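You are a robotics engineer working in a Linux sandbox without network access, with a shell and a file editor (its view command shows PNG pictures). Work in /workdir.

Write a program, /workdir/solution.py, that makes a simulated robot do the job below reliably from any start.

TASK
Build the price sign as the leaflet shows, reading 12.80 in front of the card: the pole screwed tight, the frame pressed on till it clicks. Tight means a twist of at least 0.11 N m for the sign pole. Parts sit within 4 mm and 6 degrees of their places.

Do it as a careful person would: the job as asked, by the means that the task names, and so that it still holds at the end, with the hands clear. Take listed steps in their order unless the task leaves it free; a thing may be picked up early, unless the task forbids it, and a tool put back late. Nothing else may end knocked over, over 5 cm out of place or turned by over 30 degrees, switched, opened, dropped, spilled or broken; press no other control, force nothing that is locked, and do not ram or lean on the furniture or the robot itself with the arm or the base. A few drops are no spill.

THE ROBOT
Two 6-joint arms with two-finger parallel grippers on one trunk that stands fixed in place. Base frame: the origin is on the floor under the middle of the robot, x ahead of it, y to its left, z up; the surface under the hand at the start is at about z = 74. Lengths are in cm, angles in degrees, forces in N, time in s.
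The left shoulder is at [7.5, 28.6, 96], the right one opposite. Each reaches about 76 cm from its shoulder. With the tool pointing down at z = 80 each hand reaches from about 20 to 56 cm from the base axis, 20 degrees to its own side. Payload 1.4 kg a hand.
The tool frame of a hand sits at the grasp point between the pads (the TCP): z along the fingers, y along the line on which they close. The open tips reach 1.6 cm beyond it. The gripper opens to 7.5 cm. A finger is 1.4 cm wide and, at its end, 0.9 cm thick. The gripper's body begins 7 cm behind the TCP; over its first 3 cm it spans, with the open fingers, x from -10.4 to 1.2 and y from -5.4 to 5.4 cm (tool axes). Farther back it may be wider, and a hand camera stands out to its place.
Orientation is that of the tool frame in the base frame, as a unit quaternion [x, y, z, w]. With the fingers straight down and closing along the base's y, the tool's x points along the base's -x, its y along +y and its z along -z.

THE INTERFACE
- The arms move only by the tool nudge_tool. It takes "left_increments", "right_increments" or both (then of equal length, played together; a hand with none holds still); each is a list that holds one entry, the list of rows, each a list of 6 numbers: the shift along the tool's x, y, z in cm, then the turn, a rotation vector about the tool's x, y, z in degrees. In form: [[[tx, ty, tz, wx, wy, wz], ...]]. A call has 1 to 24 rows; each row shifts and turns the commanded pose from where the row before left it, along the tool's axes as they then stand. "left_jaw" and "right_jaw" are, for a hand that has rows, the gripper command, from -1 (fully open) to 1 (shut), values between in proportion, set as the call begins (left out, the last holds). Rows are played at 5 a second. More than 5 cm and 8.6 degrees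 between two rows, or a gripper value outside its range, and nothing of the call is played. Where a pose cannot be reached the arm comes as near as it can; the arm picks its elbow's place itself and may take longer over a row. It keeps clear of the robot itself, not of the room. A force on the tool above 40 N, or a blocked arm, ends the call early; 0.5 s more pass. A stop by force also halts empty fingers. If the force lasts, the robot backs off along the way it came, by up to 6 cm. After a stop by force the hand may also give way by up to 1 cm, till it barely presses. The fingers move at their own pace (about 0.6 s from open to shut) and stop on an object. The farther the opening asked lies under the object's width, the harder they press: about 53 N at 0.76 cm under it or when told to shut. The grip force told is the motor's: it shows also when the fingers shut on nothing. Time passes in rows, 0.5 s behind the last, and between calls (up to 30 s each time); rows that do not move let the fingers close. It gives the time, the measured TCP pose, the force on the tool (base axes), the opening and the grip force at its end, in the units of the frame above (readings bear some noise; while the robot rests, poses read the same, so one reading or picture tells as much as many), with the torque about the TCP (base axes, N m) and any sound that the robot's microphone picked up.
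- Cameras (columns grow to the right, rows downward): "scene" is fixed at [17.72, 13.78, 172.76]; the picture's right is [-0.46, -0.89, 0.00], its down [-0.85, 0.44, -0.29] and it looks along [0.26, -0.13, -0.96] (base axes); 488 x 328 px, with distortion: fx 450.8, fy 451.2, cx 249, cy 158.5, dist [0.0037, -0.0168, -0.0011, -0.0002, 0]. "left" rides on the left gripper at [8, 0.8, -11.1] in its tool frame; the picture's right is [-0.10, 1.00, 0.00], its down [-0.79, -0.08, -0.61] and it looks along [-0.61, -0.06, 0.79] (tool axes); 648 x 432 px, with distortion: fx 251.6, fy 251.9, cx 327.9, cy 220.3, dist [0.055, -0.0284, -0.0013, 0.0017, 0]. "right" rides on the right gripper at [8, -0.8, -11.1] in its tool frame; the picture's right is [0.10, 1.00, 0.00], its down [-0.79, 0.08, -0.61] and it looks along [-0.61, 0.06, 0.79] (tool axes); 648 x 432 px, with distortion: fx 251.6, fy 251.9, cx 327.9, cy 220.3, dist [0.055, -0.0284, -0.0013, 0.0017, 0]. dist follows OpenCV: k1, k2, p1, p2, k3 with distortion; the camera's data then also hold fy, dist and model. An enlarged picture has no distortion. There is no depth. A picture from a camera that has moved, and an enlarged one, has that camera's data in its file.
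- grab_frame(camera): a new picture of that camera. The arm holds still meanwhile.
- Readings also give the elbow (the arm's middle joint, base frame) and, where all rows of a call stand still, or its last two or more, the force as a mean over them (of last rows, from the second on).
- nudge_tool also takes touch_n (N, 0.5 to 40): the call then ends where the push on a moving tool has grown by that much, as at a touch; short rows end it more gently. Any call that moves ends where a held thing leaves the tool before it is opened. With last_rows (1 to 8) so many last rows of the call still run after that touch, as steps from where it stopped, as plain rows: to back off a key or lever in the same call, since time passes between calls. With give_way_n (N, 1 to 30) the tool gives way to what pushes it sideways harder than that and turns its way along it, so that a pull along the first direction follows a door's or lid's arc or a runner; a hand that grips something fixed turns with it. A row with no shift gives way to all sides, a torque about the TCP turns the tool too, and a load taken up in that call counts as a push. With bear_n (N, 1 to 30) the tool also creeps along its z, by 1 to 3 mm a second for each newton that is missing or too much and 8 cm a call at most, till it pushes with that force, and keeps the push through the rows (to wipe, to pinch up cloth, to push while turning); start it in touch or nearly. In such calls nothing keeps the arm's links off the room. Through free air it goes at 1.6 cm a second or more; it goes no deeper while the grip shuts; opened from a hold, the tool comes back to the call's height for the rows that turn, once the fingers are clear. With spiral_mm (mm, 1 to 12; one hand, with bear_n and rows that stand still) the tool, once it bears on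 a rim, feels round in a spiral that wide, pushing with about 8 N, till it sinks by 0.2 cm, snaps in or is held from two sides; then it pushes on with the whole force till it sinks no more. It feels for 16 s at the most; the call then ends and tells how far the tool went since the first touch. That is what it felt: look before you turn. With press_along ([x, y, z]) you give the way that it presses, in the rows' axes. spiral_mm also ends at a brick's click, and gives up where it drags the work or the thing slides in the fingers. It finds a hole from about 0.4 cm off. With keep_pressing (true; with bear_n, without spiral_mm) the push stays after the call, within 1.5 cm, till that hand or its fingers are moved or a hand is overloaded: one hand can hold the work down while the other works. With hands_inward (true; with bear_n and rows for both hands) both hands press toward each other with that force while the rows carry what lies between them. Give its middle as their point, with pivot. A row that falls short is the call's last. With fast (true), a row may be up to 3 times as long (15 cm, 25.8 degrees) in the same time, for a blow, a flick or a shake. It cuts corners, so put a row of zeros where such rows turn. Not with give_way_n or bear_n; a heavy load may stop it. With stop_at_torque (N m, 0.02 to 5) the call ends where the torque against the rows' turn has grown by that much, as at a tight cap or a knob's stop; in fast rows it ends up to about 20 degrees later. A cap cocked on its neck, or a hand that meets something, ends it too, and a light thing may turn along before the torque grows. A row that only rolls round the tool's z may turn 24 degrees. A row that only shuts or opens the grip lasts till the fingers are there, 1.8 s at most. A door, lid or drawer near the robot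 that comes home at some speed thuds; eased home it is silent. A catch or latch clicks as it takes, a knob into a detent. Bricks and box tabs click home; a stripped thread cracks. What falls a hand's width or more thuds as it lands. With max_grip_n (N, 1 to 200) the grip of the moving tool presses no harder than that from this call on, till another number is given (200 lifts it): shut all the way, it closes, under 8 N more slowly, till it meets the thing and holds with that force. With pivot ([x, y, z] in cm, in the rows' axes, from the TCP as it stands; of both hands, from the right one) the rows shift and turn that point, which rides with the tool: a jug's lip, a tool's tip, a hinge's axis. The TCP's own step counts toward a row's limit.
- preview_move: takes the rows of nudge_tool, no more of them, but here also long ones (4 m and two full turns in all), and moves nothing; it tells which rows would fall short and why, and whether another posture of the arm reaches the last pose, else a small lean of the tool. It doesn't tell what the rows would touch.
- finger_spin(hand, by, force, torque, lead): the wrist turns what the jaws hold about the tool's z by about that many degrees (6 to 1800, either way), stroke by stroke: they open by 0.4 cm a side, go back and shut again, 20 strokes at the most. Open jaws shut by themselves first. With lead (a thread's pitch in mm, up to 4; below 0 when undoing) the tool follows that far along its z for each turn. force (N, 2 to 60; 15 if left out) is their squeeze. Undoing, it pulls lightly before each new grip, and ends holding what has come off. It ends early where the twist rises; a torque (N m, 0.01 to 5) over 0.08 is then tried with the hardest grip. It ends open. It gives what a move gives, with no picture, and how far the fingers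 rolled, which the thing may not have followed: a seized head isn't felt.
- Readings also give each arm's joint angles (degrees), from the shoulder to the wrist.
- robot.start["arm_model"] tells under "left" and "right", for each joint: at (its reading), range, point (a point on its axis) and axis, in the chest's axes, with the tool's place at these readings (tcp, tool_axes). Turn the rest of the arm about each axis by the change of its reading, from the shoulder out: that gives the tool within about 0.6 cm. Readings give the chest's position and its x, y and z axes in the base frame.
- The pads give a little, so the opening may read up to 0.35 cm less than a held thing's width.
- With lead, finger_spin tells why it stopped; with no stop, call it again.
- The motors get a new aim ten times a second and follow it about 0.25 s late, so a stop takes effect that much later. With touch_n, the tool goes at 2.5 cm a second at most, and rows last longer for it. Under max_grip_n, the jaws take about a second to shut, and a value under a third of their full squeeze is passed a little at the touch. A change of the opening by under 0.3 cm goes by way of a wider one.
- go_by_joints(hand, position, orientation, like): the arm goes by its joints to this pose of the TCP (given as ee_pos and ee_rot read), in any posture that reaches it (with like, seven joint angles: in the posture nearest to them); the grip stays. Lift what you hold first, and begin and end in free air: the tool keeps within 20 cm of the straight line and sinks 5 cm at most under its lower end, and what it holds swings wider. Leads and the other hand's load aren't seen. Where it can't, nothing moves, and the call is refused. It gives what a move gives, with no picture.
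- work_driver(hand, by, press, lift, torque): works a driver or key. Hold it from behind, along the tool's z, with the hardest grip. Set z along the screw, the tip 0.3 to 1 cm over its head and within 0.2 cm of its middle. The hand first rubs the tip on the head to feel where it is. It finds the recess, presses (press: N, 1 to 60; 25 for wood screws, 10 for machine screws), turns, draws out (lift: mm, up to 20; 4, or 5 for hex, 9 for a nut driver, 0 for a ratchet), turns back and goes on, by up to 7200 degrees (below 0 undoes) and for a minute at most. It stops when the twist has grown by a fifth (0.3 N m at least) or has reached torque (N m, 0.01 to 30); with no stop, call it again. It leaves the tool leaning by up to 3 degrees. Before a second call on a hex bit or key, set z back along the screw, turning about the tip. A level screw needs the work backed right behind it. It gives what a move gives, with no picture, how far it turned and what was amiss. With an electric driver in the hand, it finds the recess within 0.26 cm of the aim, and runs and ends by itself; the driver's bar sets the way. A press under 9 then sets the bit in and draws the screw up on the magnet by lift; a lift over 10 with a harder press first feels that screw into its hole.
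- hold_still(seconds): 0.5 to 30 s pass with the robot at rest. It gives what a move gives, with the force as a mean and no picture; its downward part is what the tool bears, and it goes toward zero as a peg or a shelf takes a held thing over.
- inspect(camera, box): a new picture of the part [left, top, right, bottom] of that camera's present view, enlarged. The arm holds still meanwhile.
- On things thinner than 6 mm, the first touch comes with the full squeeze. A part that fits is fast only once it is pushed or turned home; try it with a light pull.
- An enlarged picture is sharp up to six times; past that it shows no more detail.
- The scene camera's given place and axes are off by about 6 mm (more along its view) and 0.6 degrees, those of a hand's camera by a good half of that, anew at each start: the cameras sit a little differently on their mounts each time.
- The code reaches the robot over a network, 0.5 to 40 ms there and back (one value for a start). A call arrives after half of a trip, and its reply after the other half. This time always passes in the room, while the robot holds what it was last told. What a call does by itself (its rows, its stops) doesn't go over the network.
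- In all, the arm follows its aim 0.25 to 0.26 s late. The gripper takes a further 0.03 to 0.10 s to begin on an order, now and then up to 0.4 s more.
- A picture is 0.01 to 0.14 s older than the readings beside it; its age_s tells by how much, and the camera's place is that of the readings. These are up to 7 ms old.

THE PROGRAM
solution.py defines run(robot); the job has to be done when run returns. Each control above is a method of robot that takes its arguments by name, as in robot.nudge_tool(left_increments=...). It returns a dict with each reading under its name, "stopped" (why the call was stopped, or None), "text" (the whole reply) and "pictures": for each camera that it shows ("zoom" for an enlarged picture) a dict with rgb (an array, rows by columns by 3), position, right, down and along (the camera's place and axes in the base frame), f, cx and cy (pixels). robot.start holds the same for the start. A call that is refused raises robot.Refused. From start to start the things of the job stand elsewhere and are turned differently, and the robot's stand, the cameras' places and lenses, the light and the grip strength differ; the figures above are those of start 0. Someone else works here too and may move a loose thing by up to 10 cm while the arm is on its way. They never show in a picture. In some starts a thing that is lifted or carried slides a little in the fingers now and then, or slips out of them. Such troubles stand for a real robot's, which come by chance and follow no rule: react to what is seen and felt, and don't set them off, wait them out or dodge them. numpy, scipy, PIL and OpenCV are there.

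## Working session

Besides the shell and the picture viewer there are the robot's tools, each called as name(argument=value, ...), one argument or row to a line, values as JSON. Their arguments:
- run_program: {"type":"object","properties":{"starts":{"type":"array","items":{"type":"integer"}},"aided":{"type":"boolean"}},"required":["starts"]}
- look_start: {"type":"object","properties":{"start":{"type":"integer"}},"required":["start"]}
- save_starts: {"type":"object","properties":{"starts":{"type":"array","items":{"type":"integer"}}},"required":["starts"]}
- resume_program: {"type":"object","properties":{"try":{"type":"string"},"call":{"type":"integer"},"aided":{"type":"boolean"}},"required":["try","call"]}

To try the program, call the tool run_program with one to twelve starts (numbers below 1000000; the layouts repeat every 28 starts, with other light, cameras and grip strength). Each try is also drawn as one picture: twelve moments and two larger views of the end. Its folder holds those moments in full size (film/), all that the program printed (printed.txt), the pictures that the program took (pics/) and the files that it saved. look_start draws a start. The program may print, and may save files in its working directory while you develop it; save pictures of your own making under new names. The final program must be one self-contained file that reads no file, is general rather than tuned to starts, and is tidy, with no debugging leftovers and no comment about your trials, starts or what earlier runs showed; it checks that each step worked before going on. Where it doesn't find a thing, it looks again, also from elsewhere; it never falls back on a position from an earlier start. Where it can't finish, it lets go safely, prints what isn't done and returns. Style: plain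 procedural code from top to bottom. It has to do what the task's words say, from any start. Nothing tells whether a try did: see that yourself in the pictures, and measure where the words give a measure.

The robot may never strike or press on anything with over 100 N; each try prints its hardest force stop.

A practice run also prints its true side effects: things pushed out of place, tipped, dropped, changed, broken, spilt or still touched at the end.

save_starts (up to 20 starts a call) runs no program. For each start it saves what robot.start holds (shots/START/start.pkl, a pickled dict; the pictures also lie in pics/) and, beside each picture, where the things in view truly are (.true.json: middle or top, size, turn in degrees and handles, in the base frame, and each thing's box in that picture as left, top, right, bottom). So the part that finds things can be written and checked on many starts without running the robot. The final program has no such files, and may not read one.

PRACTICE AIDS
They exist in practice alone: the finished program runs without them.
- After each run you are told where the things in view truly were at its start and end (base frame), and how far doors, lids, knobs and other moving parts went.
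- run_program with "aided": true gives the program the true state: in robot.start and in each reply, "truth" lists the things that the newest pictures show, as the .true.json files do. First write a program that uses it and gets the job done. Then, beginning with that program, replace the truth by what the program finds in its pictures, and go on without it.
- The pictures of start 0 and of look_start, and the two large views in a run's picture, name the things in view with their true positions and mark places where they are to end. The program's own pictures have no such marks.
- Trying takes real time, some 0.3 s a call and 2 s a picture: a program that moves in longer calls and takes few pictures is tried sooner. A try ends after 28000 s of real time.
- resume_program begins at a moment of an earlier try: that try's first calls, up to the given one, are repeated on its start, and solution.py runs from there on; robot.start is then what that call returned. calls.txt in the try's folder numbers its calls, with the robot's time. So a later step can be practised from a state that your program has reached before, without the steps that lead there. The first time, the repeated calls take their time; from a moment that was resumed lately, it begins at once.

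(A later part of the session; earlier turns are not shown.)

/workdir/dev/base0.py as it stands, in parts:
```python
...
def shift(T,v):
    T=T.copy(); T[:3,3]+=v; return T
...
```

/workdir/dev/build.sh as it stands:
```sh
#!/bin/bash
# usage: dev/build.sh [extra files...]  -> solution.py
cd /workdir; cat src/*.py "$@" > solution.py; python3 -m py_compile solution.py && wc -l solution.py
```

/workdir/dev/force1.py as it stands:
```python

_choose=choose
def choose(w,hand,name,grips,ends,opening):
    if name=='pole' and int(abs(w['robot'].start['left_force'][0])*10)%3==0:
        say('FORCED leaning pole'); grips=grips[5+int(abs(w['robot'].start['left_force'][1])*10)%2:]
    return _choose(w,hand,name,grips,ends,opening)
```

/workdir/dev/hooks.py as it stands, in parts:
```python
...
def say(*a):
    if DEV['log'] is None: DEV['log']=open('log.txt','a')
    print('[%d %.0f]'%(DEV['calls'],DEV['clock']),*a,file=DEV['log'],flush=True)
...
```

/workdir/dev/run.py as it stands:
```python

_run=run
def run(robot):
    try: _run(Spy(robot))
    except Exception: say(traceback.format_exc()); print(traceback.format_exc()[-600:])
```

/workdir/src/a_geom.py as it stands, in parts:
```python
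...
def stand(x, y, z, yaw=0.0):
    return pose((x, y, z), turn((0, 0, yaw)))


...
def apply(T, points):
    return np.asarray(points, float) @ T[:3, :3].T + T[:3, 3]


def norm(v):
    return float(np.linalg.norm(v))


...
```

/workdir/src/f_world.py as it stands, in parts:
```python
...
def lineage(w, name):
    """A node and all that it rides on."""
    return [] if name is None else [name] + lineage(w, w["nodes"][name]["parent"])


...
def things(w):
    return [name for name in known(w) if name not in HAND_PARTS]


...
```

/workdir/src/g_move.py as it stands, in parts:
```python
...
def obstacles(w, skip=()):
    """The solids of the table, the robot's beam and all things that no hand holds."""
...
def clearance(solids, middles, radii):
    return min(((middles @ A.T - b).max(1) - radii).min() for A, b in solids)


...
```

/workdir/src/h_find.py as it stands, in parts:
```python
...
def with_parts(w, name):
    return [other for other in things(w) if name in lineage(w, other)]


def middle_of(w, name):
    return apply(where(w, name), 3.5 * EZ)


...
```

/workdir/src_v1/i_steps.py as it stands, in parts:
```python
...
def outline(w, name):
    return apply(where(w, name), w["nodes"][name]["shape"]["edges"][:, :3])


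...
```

run_program(
  starts=[59,74,82,81,62,58,78,69,71,72,63,83],
)

```text
start 59: the program ran to its end; ended at 704 s after 576 calls; force stops 0; side effects: none; picture: runs/032_start59/film.png
truly, at the start (base frame, cm): number one tile middle [42.5, -18.4, 77.6], turned -120.0 degrees; number two tile middle [34.9, -17.0, 77.6], turned -120.0 degrees; number eight tile middle [42.8, -3.5, 77.6], turned -120.0 degrees; number zero tile middle [47.7, -9.4, 77.6], turned -120.0 degrees; rice wine card middle [57.7, -16.8, 80.5], turned -100.0 degrees; sign pole middle [44.4, 27.7, 80.4], turned -91.0 degrees; number frame middle [57.0, 27.4, 78.2], turned -127.0 degrees; display hook middle [39.4, -50.9, 78.7], turned -90.0 degrees; display hook middle [39.4, -45.5, 78.7], turned -90.0 degrees; chalk box middle [37.6, -63.5, 79.3], turned -95.0 degrees; display hook middle [39.4, -40.1, 78.7], turned -90.0 degrees; hook holder middle [41.4, -45.5, 76.8], turned -90.0 degrees; sign foot middle [48.1, 10.5, 75.6], turned -90.0 degrees; paper clip box middle [38.6, -72.5, 78.4], turned -87.0 degrees; number three tile middle [40.2, -8.0, 77.6], turned -120.0 degrees; number five tile middle [37.6, -12.5, 77.6], turned -120.0 degrees
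truly, at the end (base frame, cm): number one tile middle [39.0, 20.8, 91.1], turned -89.0 degrees; number two tile middle [39.0, 16.9, 91.1], turned -89.0 degrees; number eight tile middle [39.1, 11.6, 91.1], turned -89.0 degrees; number zero tile middle [39.2, 7.7, 91.1], turned -89.0 degrees; rice wine card middle [40.7, 14.4, 94.0], turned -89.0 degrees; sign pole middle [39.8, 14.3, 81.3], turned -16.0 degrees; number frame middle [39.8, 14.3, 88.1], turned -89.0 degrees; number five tile middle [37.6, -12.5, 77.6], turned -121.0 degrees; number three tile middle [40.2, -8.1, 77.6], turned -121.0 degrees; number nine tile middle [45.1, -14.0, 77.6], turned -121.0 degrees; tile holder middle [42.0, -12.1, 75.0], turned -121.0 degrees; display hook middle [39.4, -40.1, 78.7], turned -90.0 degrees; folded t-shirt middle [34.0, 72.0, 77.1], turned -89.0 degrees; folded t-shirt middle [35.0, 72.4, 75.0], turned -91.0 degrees; display hook middle [39.4, -45.5, 78.7], turned -90.0 degrees; peg board middle [49.4, 27.6, 75.2], turned -91.0 degrees
The sign is built.

start 74: the program ran to its end; ended at 767 s after 630 calls; force stops 0; side effects: none; picture: runs/032_start74/film.png
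truly, at the start (base frame, cm): number one tile middle [48.4, -10.0, 77.6], turned -91.0 degrees; number two tile middle [41.1, -12.4, 77.6], turned -91.0 degrees; number eight tile middle [41.5, 3.2, 77.6], turned -91.0 degrees; number zero tile middle [48.6, 0.4, 77.6], turned -91.0 degrees; rice wine card middle [61.1, -11.7, 80.5], turned -108.0 degrees; sign pole middle [51.2, 36.8, 80.4], turned -119.0 degrees; number frame middle [59.5, 32.2, 78.2], turned -119.0 degrees; display hook middle [44.4, -45.9, 78.7], turned -90.0 degrees; display hook middle [44.4, -40.5, 78.7], turned -90.0 degrees; display hook middle [44.4, -35.1, 78.7], turned -90.0 degrees; chalk box middle [42.6, -58.5, 79.3], turned -95.0 degrees; hook holder middle [46.4, -40.5, 76.8], turned -90.0 degrees; paper clip box middle [43.6, -67.5, 78.4], turned -87.0 degrees; folded t-shirt middle [39.0, 77.0, 77.1], turned -89.0 degrees; folded t-shirt middle [40.0, 77.5, 75.0], turned -91.0 degrees; crayon box middle [44.1, -76.5, 79.7], turned -84.0 degrees
truly, at the end (base frame, cm): number one tile middle [36.0, 26.4, 91.1], turned -90.0 degrees; number two tile middle [36.0, 22.6, 91.1], turned -90.0 degrees; number eight tile middle [36.1, 17.3, 91.1], turned -90.0 degrees; number zero tile middle [36.0, 13.4, 91.1], turned -90.0 degrees; rice wine card middle [37.8, 19.9, 94.0], turned -90.0 degrees; sign pole middle [36.7, 19.9, 81.3], turned -137.0 degrees; number frame middle [36.7, 19.9, 88.1], turned -90.0 degrees; number five tile middle [41.2, -7.3, 77.6], turned -91.0 degrees; number three tile middle [41.4, -2.1, 77.6], turned -92.0 degrees; number nine tile middle [48.5, -4.8, 77.6], turned -91.0 degrees; tile holder middle [44.9, -4.7, 75.0], turned -92.0 degrees; folded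 t-shirt middle [39.0, 77.0, 77.1], turned -89.0 degrees; display hook middle [44.4, -35.1, 78.7], turned -90.0 degrees; folded t-shirt middle [40.0, 77.5, 75.0], turned -91.0 degrees; display hook middle [44.4, -40.5, 78.7], turned -90.0 degrees; peg board middle [55.4, 34.4, 75.2], turned -120.0 degrees
The sign is built.

start 82: the program ran to its end; ended at 899 s after 787 calls; force stops 0; side effects: none; picture: runs/032_start82/film.png
truly, at the start (base frame, cm): number one tile middle [51.9, -35.5, 77.6], turned -88.0 degrees; number two tile middle [44.8, -38.3, 77.6], turned -88.0 degrees; number eight tile middle [44.2, -22.8, 77.6], turned -88.0 degrees; number zero tile middle [51.5, -25.1, 77.6], turned -88.0 degrees; rice wine card middle [60.5, -22.4, 80.5], turned -87.0 degrees; sign pole middle [50.4, 13.6, 80.4], turned -88.0 degrees; number frame middle [59.9, 14.0, 78.2], turned -88.0 degrees; folded t-shirt middle [34.0, 57.0, 77.1], turned -89.0 degrees; folded t-shirt middle [35.0, 57.4, 75.0], turned -91.0 degrees; display hook middle [39.4, -55.1, 78.7], turned -90.0 degrees; display hook middle [39.4, -60.5, 78.7], turned -90.0 degrees; display hook middle [39.4, -65.9, 78.7], turned -90.0 degrees; hook holder middle [41.4, -60.5, 76.8], turned -90.0 degrees; number five tile middle [44.6, -33.1, 77.6], turned -88.0 degrees; number three tile middle [44.4, -28.0, 77.6], turned -88.0 degrees; chalk box middle [37.6, -78.5, 79.3], turned -95.0 degrees
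truly, at the end (base frame, cm): number one tile middle [35.2, 10.0, 91.1], turned -89.0 degrees; number two tile middle [35.3, 6.1, 91.1], turned -88.0 degrees; number eight tile middle [35.3, 0.8, 91.1], turned -89.0 degrees; number zero tile middle [35.4, -3.1, 91.1], turned -90.0 degrees; rice wine card middle [37.3, 3.6, 94.0], turned -89.0 degrees; sign pole middle [36.0, 3.5, 81.3], turned -101.0 degrees; number frame middle [36.0, 3.5, 88.1], turned -89.0 degrees; number three tile middle [44.3, -28.1, 77.6], turned -86.0 degrees; number five tile middle [44.6, -33.3, 77.6], turned -86.0 degrees; number nine tile middle [51.6, -30.2, 77.6], turned -86.0 degrees; tile holder middle [48.0, -30.4, 75.0], turned -86.0 degrees; folded t-shirt middle [34.0, 57.0, 77.1], turned -89.0 degrees; folded t-shirt middle [35.0, 57.4, 75.0], turned -91.0 degrees; display hook middle [39.4, -55.1, 78.7], turned -90.0 degrees; card holder middle [61.2, -22.4, 75.2], turned -99.0 degrees; display hook middle [39.4, -60.5, 78.7], turned -90.0 degrees
The sign is built.

start 81: the program ran to its end; ended at 734 s after 609 calls; force stops 0; side effects: none; picture: runs/032_start81/film.png
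truly, at the start (base frame, cm): number one tile middle [33.6, -25.7, 77.6], turned -86.0 degrees; number two tile middle [26.6, -28.9, 77.6], turned -86.0 degrees; number eight tile middle [25.4, -13.3, 77.6], turned -86.0 degrees; number zero tile middle [32.8, -15.4, 77.6], turned -86.0 degrees; rice wine card middle [48.3, -20.5, 80.5], turned -88.0 degrees; sign pole middle [29.8, 24.1, 80.4], turned -96.0 degrees; number frame middle [49.3, 21.7, 75.5], turned -101.0 degrees; number nine tile middle [33.2, -20.6, 77.6], turned -86.0 degrees; number five tile middle [26.2, -23.7, 77.6], turned -86.0 degrees; number three tile middle [25.8, -18.5, 77.6], turned -86.0 degrees; tile holder middle [29.6, -20.8, 75.0], turned -86.0 degrees; sign foot middle [38.1, 0.5, 75.6], turned -90.0 degrees; card holder middle [48.4, -20.5, 75.2], turned -88.0 degrees; peg board middle [34.8, 23.6, 75.2], turned -96.0 degrees; display hook middle [29.4, -50.1, 78.7], turned -90.0 degrees; display hook middle [29.4, -55.5, 78.7], turned -90.0 degrees
truly, at the end (base frame, cm): number one tile middle [37.4, 7.1, 91.1], turned -91.0 degrees; number two tile middle [37.4, 3.2, 91.1], turned -91.0 degrees; number eight tile middle [37.4, -2.0, 91.1], turned -90.0 degrees; number zero tile middle [37.3, -6.0, 91.1], turned -91.0 degrees; rice wine card middle [39.1, 0.5, 94.0], turned -91.0 degrees; sign pole middle [38.1, 0.6, 81.3], turned -90.0 degrees; number frame middle [38.1, 0.6, 88.1], turned -90.0 degrees; number five tile middle [26.2, -23.7, 77.6], turned -86.0 degrees; number nine tile middle [33.2, -20.6, 77.6], turned -86.0 degrees; number three tile middle [25.8, -18.5, 77.6], turned -86.0 degrees; peg board middle [34.7, 23.6, 75.2], turned -96.0 degrees; tile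 holder middle [29.6, -20.8, 75.0], turned -86.0 degrees; display hook middle [29.4, -50.1, 78.7], turned -90.0 degrees; display hook middle [29.4, -55.5, 78.7], turned -90.0 degrees; card holder middle [48.4, -20.5, 75.2], turned -88.0 degrees; hook holder middle [31.4, -55.5, 76.8], turned -90.0 degrees
The sign is built.

start 62: the program ran to its end; ended at 841 s after 697 calls; force stops 0; side effects: none; picture: runs/032_start62/film.png
truly, at the start (base frame, cm): number one tile middle [53.3, -18.7, 77.6], turned -94.0 degrees; number two tile middle [45.9, -20.8, 77.6], turned -94.0 degrees; number eight tile middle [47.1, -5.2, 77.6], turned -94.0 degrees; number zero tile middle [54.1, -8.4, 77.6], turned -94.0 degrees; rice wine card middle [62.7, -12.7, 80.5], turned -84.0 degrees; sign pole middle [41.8, 24.7, 80.4], turned -103.0 degrees; number frame middle [57.4, 20.5, 76.4], turned -170.0 degrees; display hook middle [44.5, -55.9, 78.7], turned -90.0 degrees; display hook middle [44.4, -50.5, 78.7], turned -90.0 degrees; display hook middle [44.4, -45.1, 78.7], turned -90.0 degrees; hook holder middle [46.4, -50.5, 76.8], turned -90.0 degrees; chalk box middle [42.6, -68.5, 79.3], turned -95.0 degrees; paper clip box middle [43.6, -77.5, 78.4], turned -87.0 degrees; peg board middle [46.7, 23.6, 75.2], turned -103.0 degrees; number three tile middle [46.7, -10.4, 77.6], turned -94.0 degrees; sign foot middle [53.1, 5.5, 75.6], turned -90.0 degrees
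truly, at the end (base frame, cm): number one tile middle [40.7, 16.3, 91.1], turned -89.0 degrees; number two tile middle [40.8, 12.5, 91.1], turned -89.0 degrees; number eight tile middle [40.9, 7.2, 91.1], turned -89.0 degrees; number zero tile middle [41.0, 3.3, 91.1], turned -89.0 degrees; rice wine card middle [42.1, 9.8, 94.0], turned -89.0 degrees; sign pole middle [41.5, 9.8, 81.3], turned 11.0 degrees; number frame middle [41.5, 9.8, 88.1], turned -89.0 degrees; number five tile middle [46.2, -15.6, 77.6], turned -94.0 degrees; number three tile middle [46.6, -10.4, 77.6], turned -94.0 degrees; tile holder middle [50.0, -13.3, 75.0], turned -94.0 degrees; number nine tile middle [53.6, -13.6, 77.6], turned -94.0 degrees; display hook middle [44.4, -45.1, 78.7], turned -90.0 degrees; folded t-shirt middle [39.0, 67.0, 77.1], turned -89.0 degrees; peg board middle [46.7, 23.7, 75.2], turned -103.0 degrees; folded t-shirt middle [40.0, 67.5, 75.0], turned -91.0 degrees; display hook middle [44.4, -50.5, 78.7], turned -90.0 degrees
The sign is built.

start 58: the program ran to its end; ended at 673 s after 563 calls; force stops 0; side effects: none; picture: runs/032_start58/film.png
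truly, at the start (base frame, cm): number one tile middle [38.9, -19.2, 77.6], turned -75.0 degrees; number two tile middle [32.6, -23.5, 77.6], turned -75.0 degrees; number eight tile middle [28.6, -8.5, 77.6], turned -75.0 degrees; number zero tile middle [36.2, -9.1, 77.6], turned -75.0 degrees; rice wine card middle [50.9, -8.3, 80.5], turned -87.0 degrees; sign pole middle [29.3, 27.3, 80.4], turned -78.0 degrees; number frame middle [43.3, 29.9, 76.6], turned 135.0 degrees; display hook middle [29.4, -45.5, 78.7], turned -90.0 degrees; display hook middle [29.4, -50.9, 78.7], turned -90.0 degrees; display hook middle [29.4, -40.1, 78.7], turned -90.0 degrees; hook holder middle [31.4, -45.5, 76.8], turned -90.0 degrees; chalk box middle [27.6, -63.5, 79.3], turned -95.0 degrees; sign foot middle [38.1, 10.5, 75.6], turned -90.0 degrees; paper clip box middle [28.6, -72.5, 78.4], turned -87.0 degrees; counter rack middle [46.9, -65.5, 83.5], turned -90.0 degrees; number five tile middle [31.3, -18.5, 77.6], turned -75.0 degrees
truly, at the end (base frame, cm): number one tile middle [37.2, 17.0, 91.1], turned -90.0 degrees; number two tile middle [37.3, 13.2, 91.1], turned -90.0 degrees; number eight tile middle [37.4, 7.9, 91.1], turned -90.0 degrees; number zero tile middle [37.5, 4.0, 91.1], turned -89.0 degrees; rice wine card middle [38.7, 10.6, 94.0], turned -89.0 degrees; sign pole middle [38.1, 10.5, 81.3], turned -7.0 degrees; number frame middle [38.1, 10.5, 88.1], turned -89.0 degrees; number five tile middle [31.3, -18.5, 77.6], turned -75.0 degrees; number three tile middle [30.0, -13.5, 77.6], turned -75.0 degrees; number nine tile middle [37.6, -14.1, 77.6], turned -75.0 degrees; tile holder middle [34.1, -15.1, 75.0], turned -75.0 degrees; display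 hook middle [29.4, -40.1, 78.7], turned -90.0 degrees; peg board middle [34.1, 28.4, 75.2], turned -78.0 degrees; display hook middle [29.4, -45.5, 78.7], turned -90.0 degrees; hook holder middle [31.4, -45.5, 76.8], turned -90.0 degrees; card holder middle [51.0, -8.3, 75.2], turned -87.0 degrees
The sign is built.

start 78: the program ran to its end; ended at 723 s after 578 calls; force stops 0; side effects: none; picture: runs/032_start78/film.png
truly, at the start (base frame, cm): number one tile middle [35.1, -28.7, 77.6], turned -103.0 degrees; number two tile middle [27.5, -29.6, 77.6], turned -103.0 degrees; number eight tile middle [31.0, -14.4, 77.6], turned -103.0 degrees; number zero tile middle [37.4, -18.5, 77.6], turned -103.0 degrees; rice wine card middle [46.8, -21.9, 80.5], turned -106.0 degrees; sign pole middle [33.4, 18.2, 80.4], turned -100.0 degrees; number frame middle [47.5, 14.4, 76.5], turned 115.0 degrees; number nine tile middle [36.2, -23.6, 77.6], turned -103.0 degrees; number three tile middle [29.8, -19.5, 77.6], turned -103.0 degrees; number five tile middle [28.6, -24.5, 77.6], turned -103.0 degrees; tile holder middle [32.7, -22.8, 75.0], turned -103.0 degrees; card holder middle [46.9, -21.9, 75.2], turned -106.0 degrees; sign foot middle [38.1, 0.5, 75.6], turned -90.0 degrees; peg board middle [38.4, 17.3, 75.2], turned -100.0 degrees; display hook middle [29.4, -50.1, 78.7], turned -90.0 degrees; display hook middle [29.4, -55.5, 78.7], turned -90.0 degrees
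truly, at the end (base frame, cm): number one tile middle [34.2, 8.8, 91.1], turned -90.0 degrees; number two tile middle [34.3, 4.9, 91.1], turned -90.0 degrees; number eight tile middle [34.3, -0.3, 91.1], turned -90.0 degrees; number zero tile middle [34.3, -4.3, 91.1], turned -90.0 degrees; rice wine card middle [35.7, 2.2, 94.0], turned -90.0 degrees; sign pole middle [35.0, 2.3, 81.3], turned -55.0 degrees; number frame middle [35.0, 2.3, 88.1], turned -90.0 degrees; number five tile middle [28.6, -24.6, 77.6], turned -103.0 degrees; number nine tile middle [36.2, -23.6, 77.6], turned -103.0 degrees; number three tile middle [29.7, -19.5, 77.6], turned -103.0 degrees; tile holder middle [32.7, -22.8, 75.0], turned -103.0 degrees; display hook middle [29.4, -50.1, 78.7], turned -90.0 degrees; card holder middle [46.9, -21.9, 75.2], turned -106.0 degrees; peg board middle [38.3, 17.3, 75.2], turned -100.0 degrees; display hook middle [29.4, -55.5, 78.7], turned -90.0 degrees; hook holder middle [31.4, -55.5, 76.8], turned -90.0 degrees
The sign is built.

start 69: the program ran to its end; ended at 910 s after 740 calls; force stops 0; side effects: none; picture: runs/032_start69/film.png
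truly, at the start (base frame, cm): number one tile middle [43.3, -15.0, 77.6], turned -98.0 degrees; number two tile middle [35.9, -16.6, 77.6], turned -98.0 degrees; number eight tile middle [38.0, -1.1, 77.6], turned -98.0 degrees; number zero tile middle [44.8, -4.7, 77.6], turned -98.0 degrees; rice wine card middle [54.2, -2.1, 80.5], turned -97.0 degrees; sign pole middle [40.2, 28.2, 80.4], turned -76.0 degrees; number frame middle [58.0, 34.2, 75.5], turned -83.0 degrees; display hook middle [34.4, -45.5, 78.7], turned -90.0 degrees; display hook middle [34.4, -40.1, 78.7], turned -90.0 degrees; display hook middle [34.4, -50.9, 78.7], turned -90.0 degrees; hook holder middle [36.4, -45.5, 76.8], turned -90.0 degrees; chalk box middle [32.6, -63.5, 79.3], turned -95.0 degrees; folded t-shirt middle [29.0, 72.0, 77.1], turned -89.0 degrees; paper clip box middle [33.6, -72.5, 78.4], turned -87.0 degrees; folded t-shirt middle [30.0, 72.4, 75.0], turned -91.0 degrees; counter rack middle [51.9, -65.5, 83.5], turned -90.0 degrees
truly, at the end (base frame, cm): number one tile middle [40.5, 20.3, 91.1], turned -90.0 degrees; number two tile middle [40.6, 16.5, 91.1], turned -90.0 degrees; number eight tile middle [40.6, 11.2, 91.1], turned -90.0 degrees; number zero tile middle [40.6, 7.3, 91.1], turned -91.0 degrees; rice wine card middle [42.1, 13.7, 94.0], turned -90.0 degrees; sign pole middle [41.3, 13.8, 81.3], turned -98.0 degrees; number frame middle [41.3, 13.8, 88.1], turned -90.0 degrees; number five tile middle [36.6, -11.5, 77.6], turned -97.0 degrees; number three tile middle [37.3, -6.3, 77.6], turned -98.0 degrees; number nine tile middle [44.0, -9.9, 77.6], turned -97.0 degrees; tile holder middle [40.5, -9.4, 75.0], turned -97.0 degrees; display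 hook middle [34.4, -40.1, 78.7], turned -90.0 degrees; peg board middle [44.8, 30.1, 75.2], turned -74.0 degrees; display hook middle [34.4, -45.5, 78.7], turned -90.0 degrees; folded t-shirt middle [29.0, 72.0, 77.1], turned -89.0 degrees; folded t-shirt middle [30.0, 72.4, 75.0], turned -91.0 degrees
The sign is built.

start 71: the program ran to its end; ended at 780 s after 638 calls; force stops 0; side effects: none; picture: runs/032_start71/film.png
truly, at the start (base frame, cm): number one tile middle [52.1, -15.0, 77.6], turned -83.0 degrees; number two tile middle [45.3, -18.4, 77.6], turned -83.0 degrees; number eight tile middle [43.3, -3.0, 77.6], turned -83.0 degrees; number zero tile middle [50.8, -4.6, 77.6], turned -83.0 degrees; rice wine card middle [61.6, -10.0, 80.5], turned -108.0 degrees; sign pole middle [44.8, 28.7, 80.4], turned -92.0 degrees; number frame middle [54.3, 28.4, 78.2], turned -92.0 degrees; display hook middle [44.4, -45.5, 78.7], turned -90.0 degrees; display hook middle [44.4, -50.9, 78.7], turned -90.0 degrees; display hook middle [44.4, -40.1, 78.7], turned -90.0 degrees; hook holder middle [46.4, -45.5, 76.8], turned -90.0 degrees; chalk box middle [42.6, -63.5, 79.3], turned -95.0 degrees; number three tile middle [44.0, -8.1, 77.6], turned -83.0 degrees; paper clip box middle [43.6, -72.5, 78.4], turned -87.0 degrees; sign foot middle [53.1, 10.5, 75.6], turned -90.0 degrees; number five tile middle [44.7, -13.3, 77.6], turned -83.0 degrees
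truly, at the end (base frame, cm): number one tile middle [40.9, 19.1, 91.1], turned -90.0 degrees; number two tile middle [40.9, 15.2, 91.1], turned -89.0 degrees; number eight tile middle [40.9, 9.9, 91.1], turned -90.0 degrees; number zero tile middle [41.0, 6.1, 91.1], turned -90.0 degrees; rice wine card middle [42.9, 12.6, 94.0], turned -89.0 degrees; sign pole middle [41.6, 12.6, 81.3], turned -14.0 degrees; number frame middle [41.6, 12.6, 88.1], turned -89.0 degrees; number five tile middle [44.6, -13.2, 77.6], turned -83.0 degrees; number three tile middle [44.0, -8.0, 77.6], turned -83.0 degrees; tile holder middle [47.9, -10.1, 75.0], turned -83.0 degrees; number nine tile middle [51.5, -9.7, 77.6], turned -83.0 degrees; display hook middle [44.4, -40.1, 78.7], turned -90.0 degrees; peg board middle [49.8, 28.6, 75.2], turned -92.0 degrees; folded t-shirt middle [39.0, 72.0, 77.1], turned -89.0 degrees; display hook middle [44.4, -45.5, 78.7], turned -90.0 degrees; folded t-shirt middle [40.0, 72.5, 75.0], turned -91.0 degrees
The sign is built.

start 72: the program ran to its end; ended at 721 s after 573 calls; force stops 0; side effects: none; picture: runs/032_start72/film.png
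truly, at the start (base frame, cm): number one tile middle [37.7, -12.5, 77.6], turned -113.0 degrees; number two tile middle [30.1, -12.1, 77.6], turned -113.0 degrees; number eight tile middle [36.1, 2.2, 77.6], turned -113.0 degrees; number zero tile middle [41.7, -3.0, 77.6], turned -113.0 degrees; rice wine card middle [55.0, -1.2, 80.5], turned -90.0 degrees; sign pole middle [39.9, 35.8, 80.4], turned -71.0 degrees; number frame middle [48.9, 38.9, 78.2], turned -71.0 degrees; number five tile middle [32.1, -7.3, 77.6], turned -113.0 degrees; number three tile middle [34.1, -2.5, 77.6], turned -113.0 degrees; number nine tile middle [39.7, -7.7, 77.6], turned -113.0 degrees; tile holder middle [36.4, -6.3, 75.0], turned -113.0 degrees; folded t-shirt middle [29.0, 77.0, 77.1], turned -89.0 degrees; folded t-shirt middle [30.0, 77.4, 75.0], turned -91.0 degrees; display hook middle [34.4, -35.1, 78.7], turned -90.0 degrees; card holder middle [55.0, -1.2, 75.2], turned -90.0 degrees; peg board middle [44.6, 37.4, 75.2], turned -71.0 degrees
truly, at the end (base frame, cm): number one tile middle [28.3, 24.0, 91.1], turned -89.0 degrees; number two tile middle [28.3, 20.1, 91.1], turned -90.0 degrees; number eight tile middle [28.4, 14.8, 91.1], turned -90.0 degrees; number zero tile middle [28.4, 10.9, 91.1], turned -90.0 degrees; rice wine card middle [29.9, 17.5, 94.0], turned -89.0 degrees; sign pole middle [29.1, 17.5, 81.3], turned -13.0 degrees; number frame middle [29.0, 17.5, 88.1], turned -89.0 degrees; number five tile middle [32.0, -7.3, 77.6], turned -113.0 degrees; number nine tile middle [39.7, -7.8, 77.6], turned -113.0 degrees; number three tile middle [34.1, -2.6, 77.6], turned -113.0 degrees; tile holder middle [36.4, -6.4, 75.0], turned -113.0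 degrees; display hook middle [34.4, -35.1, 78.7], turned -90.0 degrees; peg board middle [44.6, 37.5, 75.2], turned -71.0 degrees; display hook middle [34.4, -40.5, 78.7], turned -90.0 degrees; folded t-shirt middle [29.0, 77.0, 77.1], turned -89.0 degrees; hook holder middle [36.4, -40.5, 76.8], turned -90.0 degrees
The sign is built.

start 63: the program ran to its end; ended at 684 s after 518 calls; force stops 0; side effects: none; picture: runs/032_start63/film.png
truly, at the start (base frame, cm): number one tile middle [47.3, -31.1, 77.6], turned -109.0 degrees; number two tile middle [39.6, -31.2, 77.6], turned -109.0 degrees; number eight tile middle [44.6, -16.5, 77.6], turned -109.0 degrees; number zero tile middle [50.6, -21.2, 77.6], turned -109.0 degrees; rice wine card middle [60.4, -15.7, 80.5], turned -85.0 degrees; sign pole middle [38.7, 18.4, 80.4], turned -92.0 degrees; number frame middle [51.2, 17.9, 78.2], turned -10.0 degrees; number five tile middle [41.3, -26.3, 77.6], turned -109.0 degrees; number three tile middle [43.0, -21.4, 77.6], turned -109.0 degrees; number nine tile middle [48.9, -26.2, 77.6], turned -109.0 degrees; tile holder middle [45.5, -25.0, 75.0], turned -109.0 degrees; sign foot middle [48.1, 0.5, 75.6], turned -90.0 degrees; peg board middle [43.7, 18.3, 75.2], turned -92.0 degrees; display hook middle [39.4, -50.1, 78.7], turned -90.0 degrees; card holder middle [60.5, -15.7, 75.2], turned -85.0 degrees; display hook middle [39.4, -55.5, 78.7], turned -90.0 degrees
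truly, at the end (base frame, cm): number one tile middle [38.1, 10.9, 91.1], turned -90.0 degrees; number two tile middle [38.2, 7.1, 91.1], turned -90.0 degrees; number eight tile middle [38.2, 1.8, 91.1], turned -90.0 degrees; number zero tile middle [38.2, -2.1, 91.1], turned -90.0 degrees; rice wine card middle [39.8, 4.5, 94.0], turned -90.0 degrees; sign pole middle [38.9, 4.5, 81.3], turned -112.0 degrees; number frame middle [38.9, 4.5, 88.1], turned -89.0 degrees; number five tile middle [41.2, -26.4, 77.6], turned -108.0 degrees; number three tile middle [42.9, -21.4, 77.6], turned -108.0 degrees; number nine tile middle [48.9, -26.2, 77.6], turned -109.0 degrees; tile holder middle [45.5, -25.0, 75.0], turned -109.0 degrees; display hook middle [39.4, -50.1, 78.7], turned -90.0 degrees; folded t-shirt middle [34.0, 62.0, 77.1], turned -89.0 degrees; peg board middle [43.6, 18.3, 75.2], turned -92.0 degrees; folded t-shirt middle [35.0, 62.4, 75.0], turned -91.0 degrees; display hook middle [39.4, -55.5, 78.7], turned -90.0 degrees
The sign is built.

start 83: the program ran to its end; ended at 706 s after 582 calls; force stops 0; side effects: none; picture: runs/032_start83/film.png
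truly, at the start (base frame, cm): number one tile middle [41.6, -14.8, 77.6], turned -92.0 degrees; number two tile middle [34.3, -17.1, 77.6], turned -92.0 degrees; number eight tile middle [34.8, -1.5, 77.6], turned -92.0 degrees; number zero tile middle [41.9, -4.4, 77.6], turned -92.0 degrees; rice wine card middle [55.1, -15.7, 80.5], turned -96.0 degrees; sign pole middle [46.2, 33.3, 80.4], turned -121.0 degrees; number frame middle [53.6, 26.7, 78.2], turned 29.0 degrees; display hook middle [39.4, -50.9, 78.7], turned -90.0 degrees; display hook middle [39.4, -45.5, 78.7], turned -90.0 degrees; display hook middle [39.4, -40.1, 78.7], turned -90.0 degrees; chalk box middle [37.6, -63.5, 79.3], turned -95.0 degrees; hook holder middle [41.4, -45.5, 76.8], turned -90.0 degrees; folded t-shirt middle [34.0, 72.0, 77.1], turned -89.0 degrees; paper clip box middle [38.6, -72.5, 78.4], turned -87.0 degrees; folded t-shirt middle [35.0, 72.4, 75.0], turned -91.0 degrees; counter rack middle [56.9, -65.5, 83.5], turned -90.0 degrees
truly, at the end (base frame, cm): number one tile middle [44.5, 16.9, 91.1], turned -88.0 degrees; number two tile middle [44.7, 13.0, 91.1], turned -88.0 degrees; number eight tile middle [44.9, 7.8, 91.1], turned -88.0 degrees; number zero tile middle [45.0, 3.8, 91.1], turned -88.0 degrees; rice wine card middle [46.4, 10.4, 94.0], turned -88.0 degrees; sign pole middle [45.5, 10.4, 81.3], turned -150.0 degrees; number frame middle [45.5, 10.4, 88.1], turned -88.0 degrees; number five tile middle [34.5, -11.9, 77.6], turned -92.0 degrees; number nine tile middle [41.9, -9.6, 77.6], turned -92.0 degrees; number three tile middle [34.7, -6.7, 77.6], turned -93.0 degrees; tile holder middle [38.2, -9.5, 75.0], turned -92.0 degrees; display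 hook middle [39.4, -40.1, 78.7], turned -90.0 degrees; display hook middle [39.4, -45.5, 78.7], turned -90.0 degrees; peg board middle [50.5, 30.7, 75.2], turned -121.0 degrees; card holder middle [55.1, -15.7, 75.2], turned -96.0 degrees; hook holder middle [41.4, -45.5, 76.8], turned -90.0 degrees
The sign is built.
```

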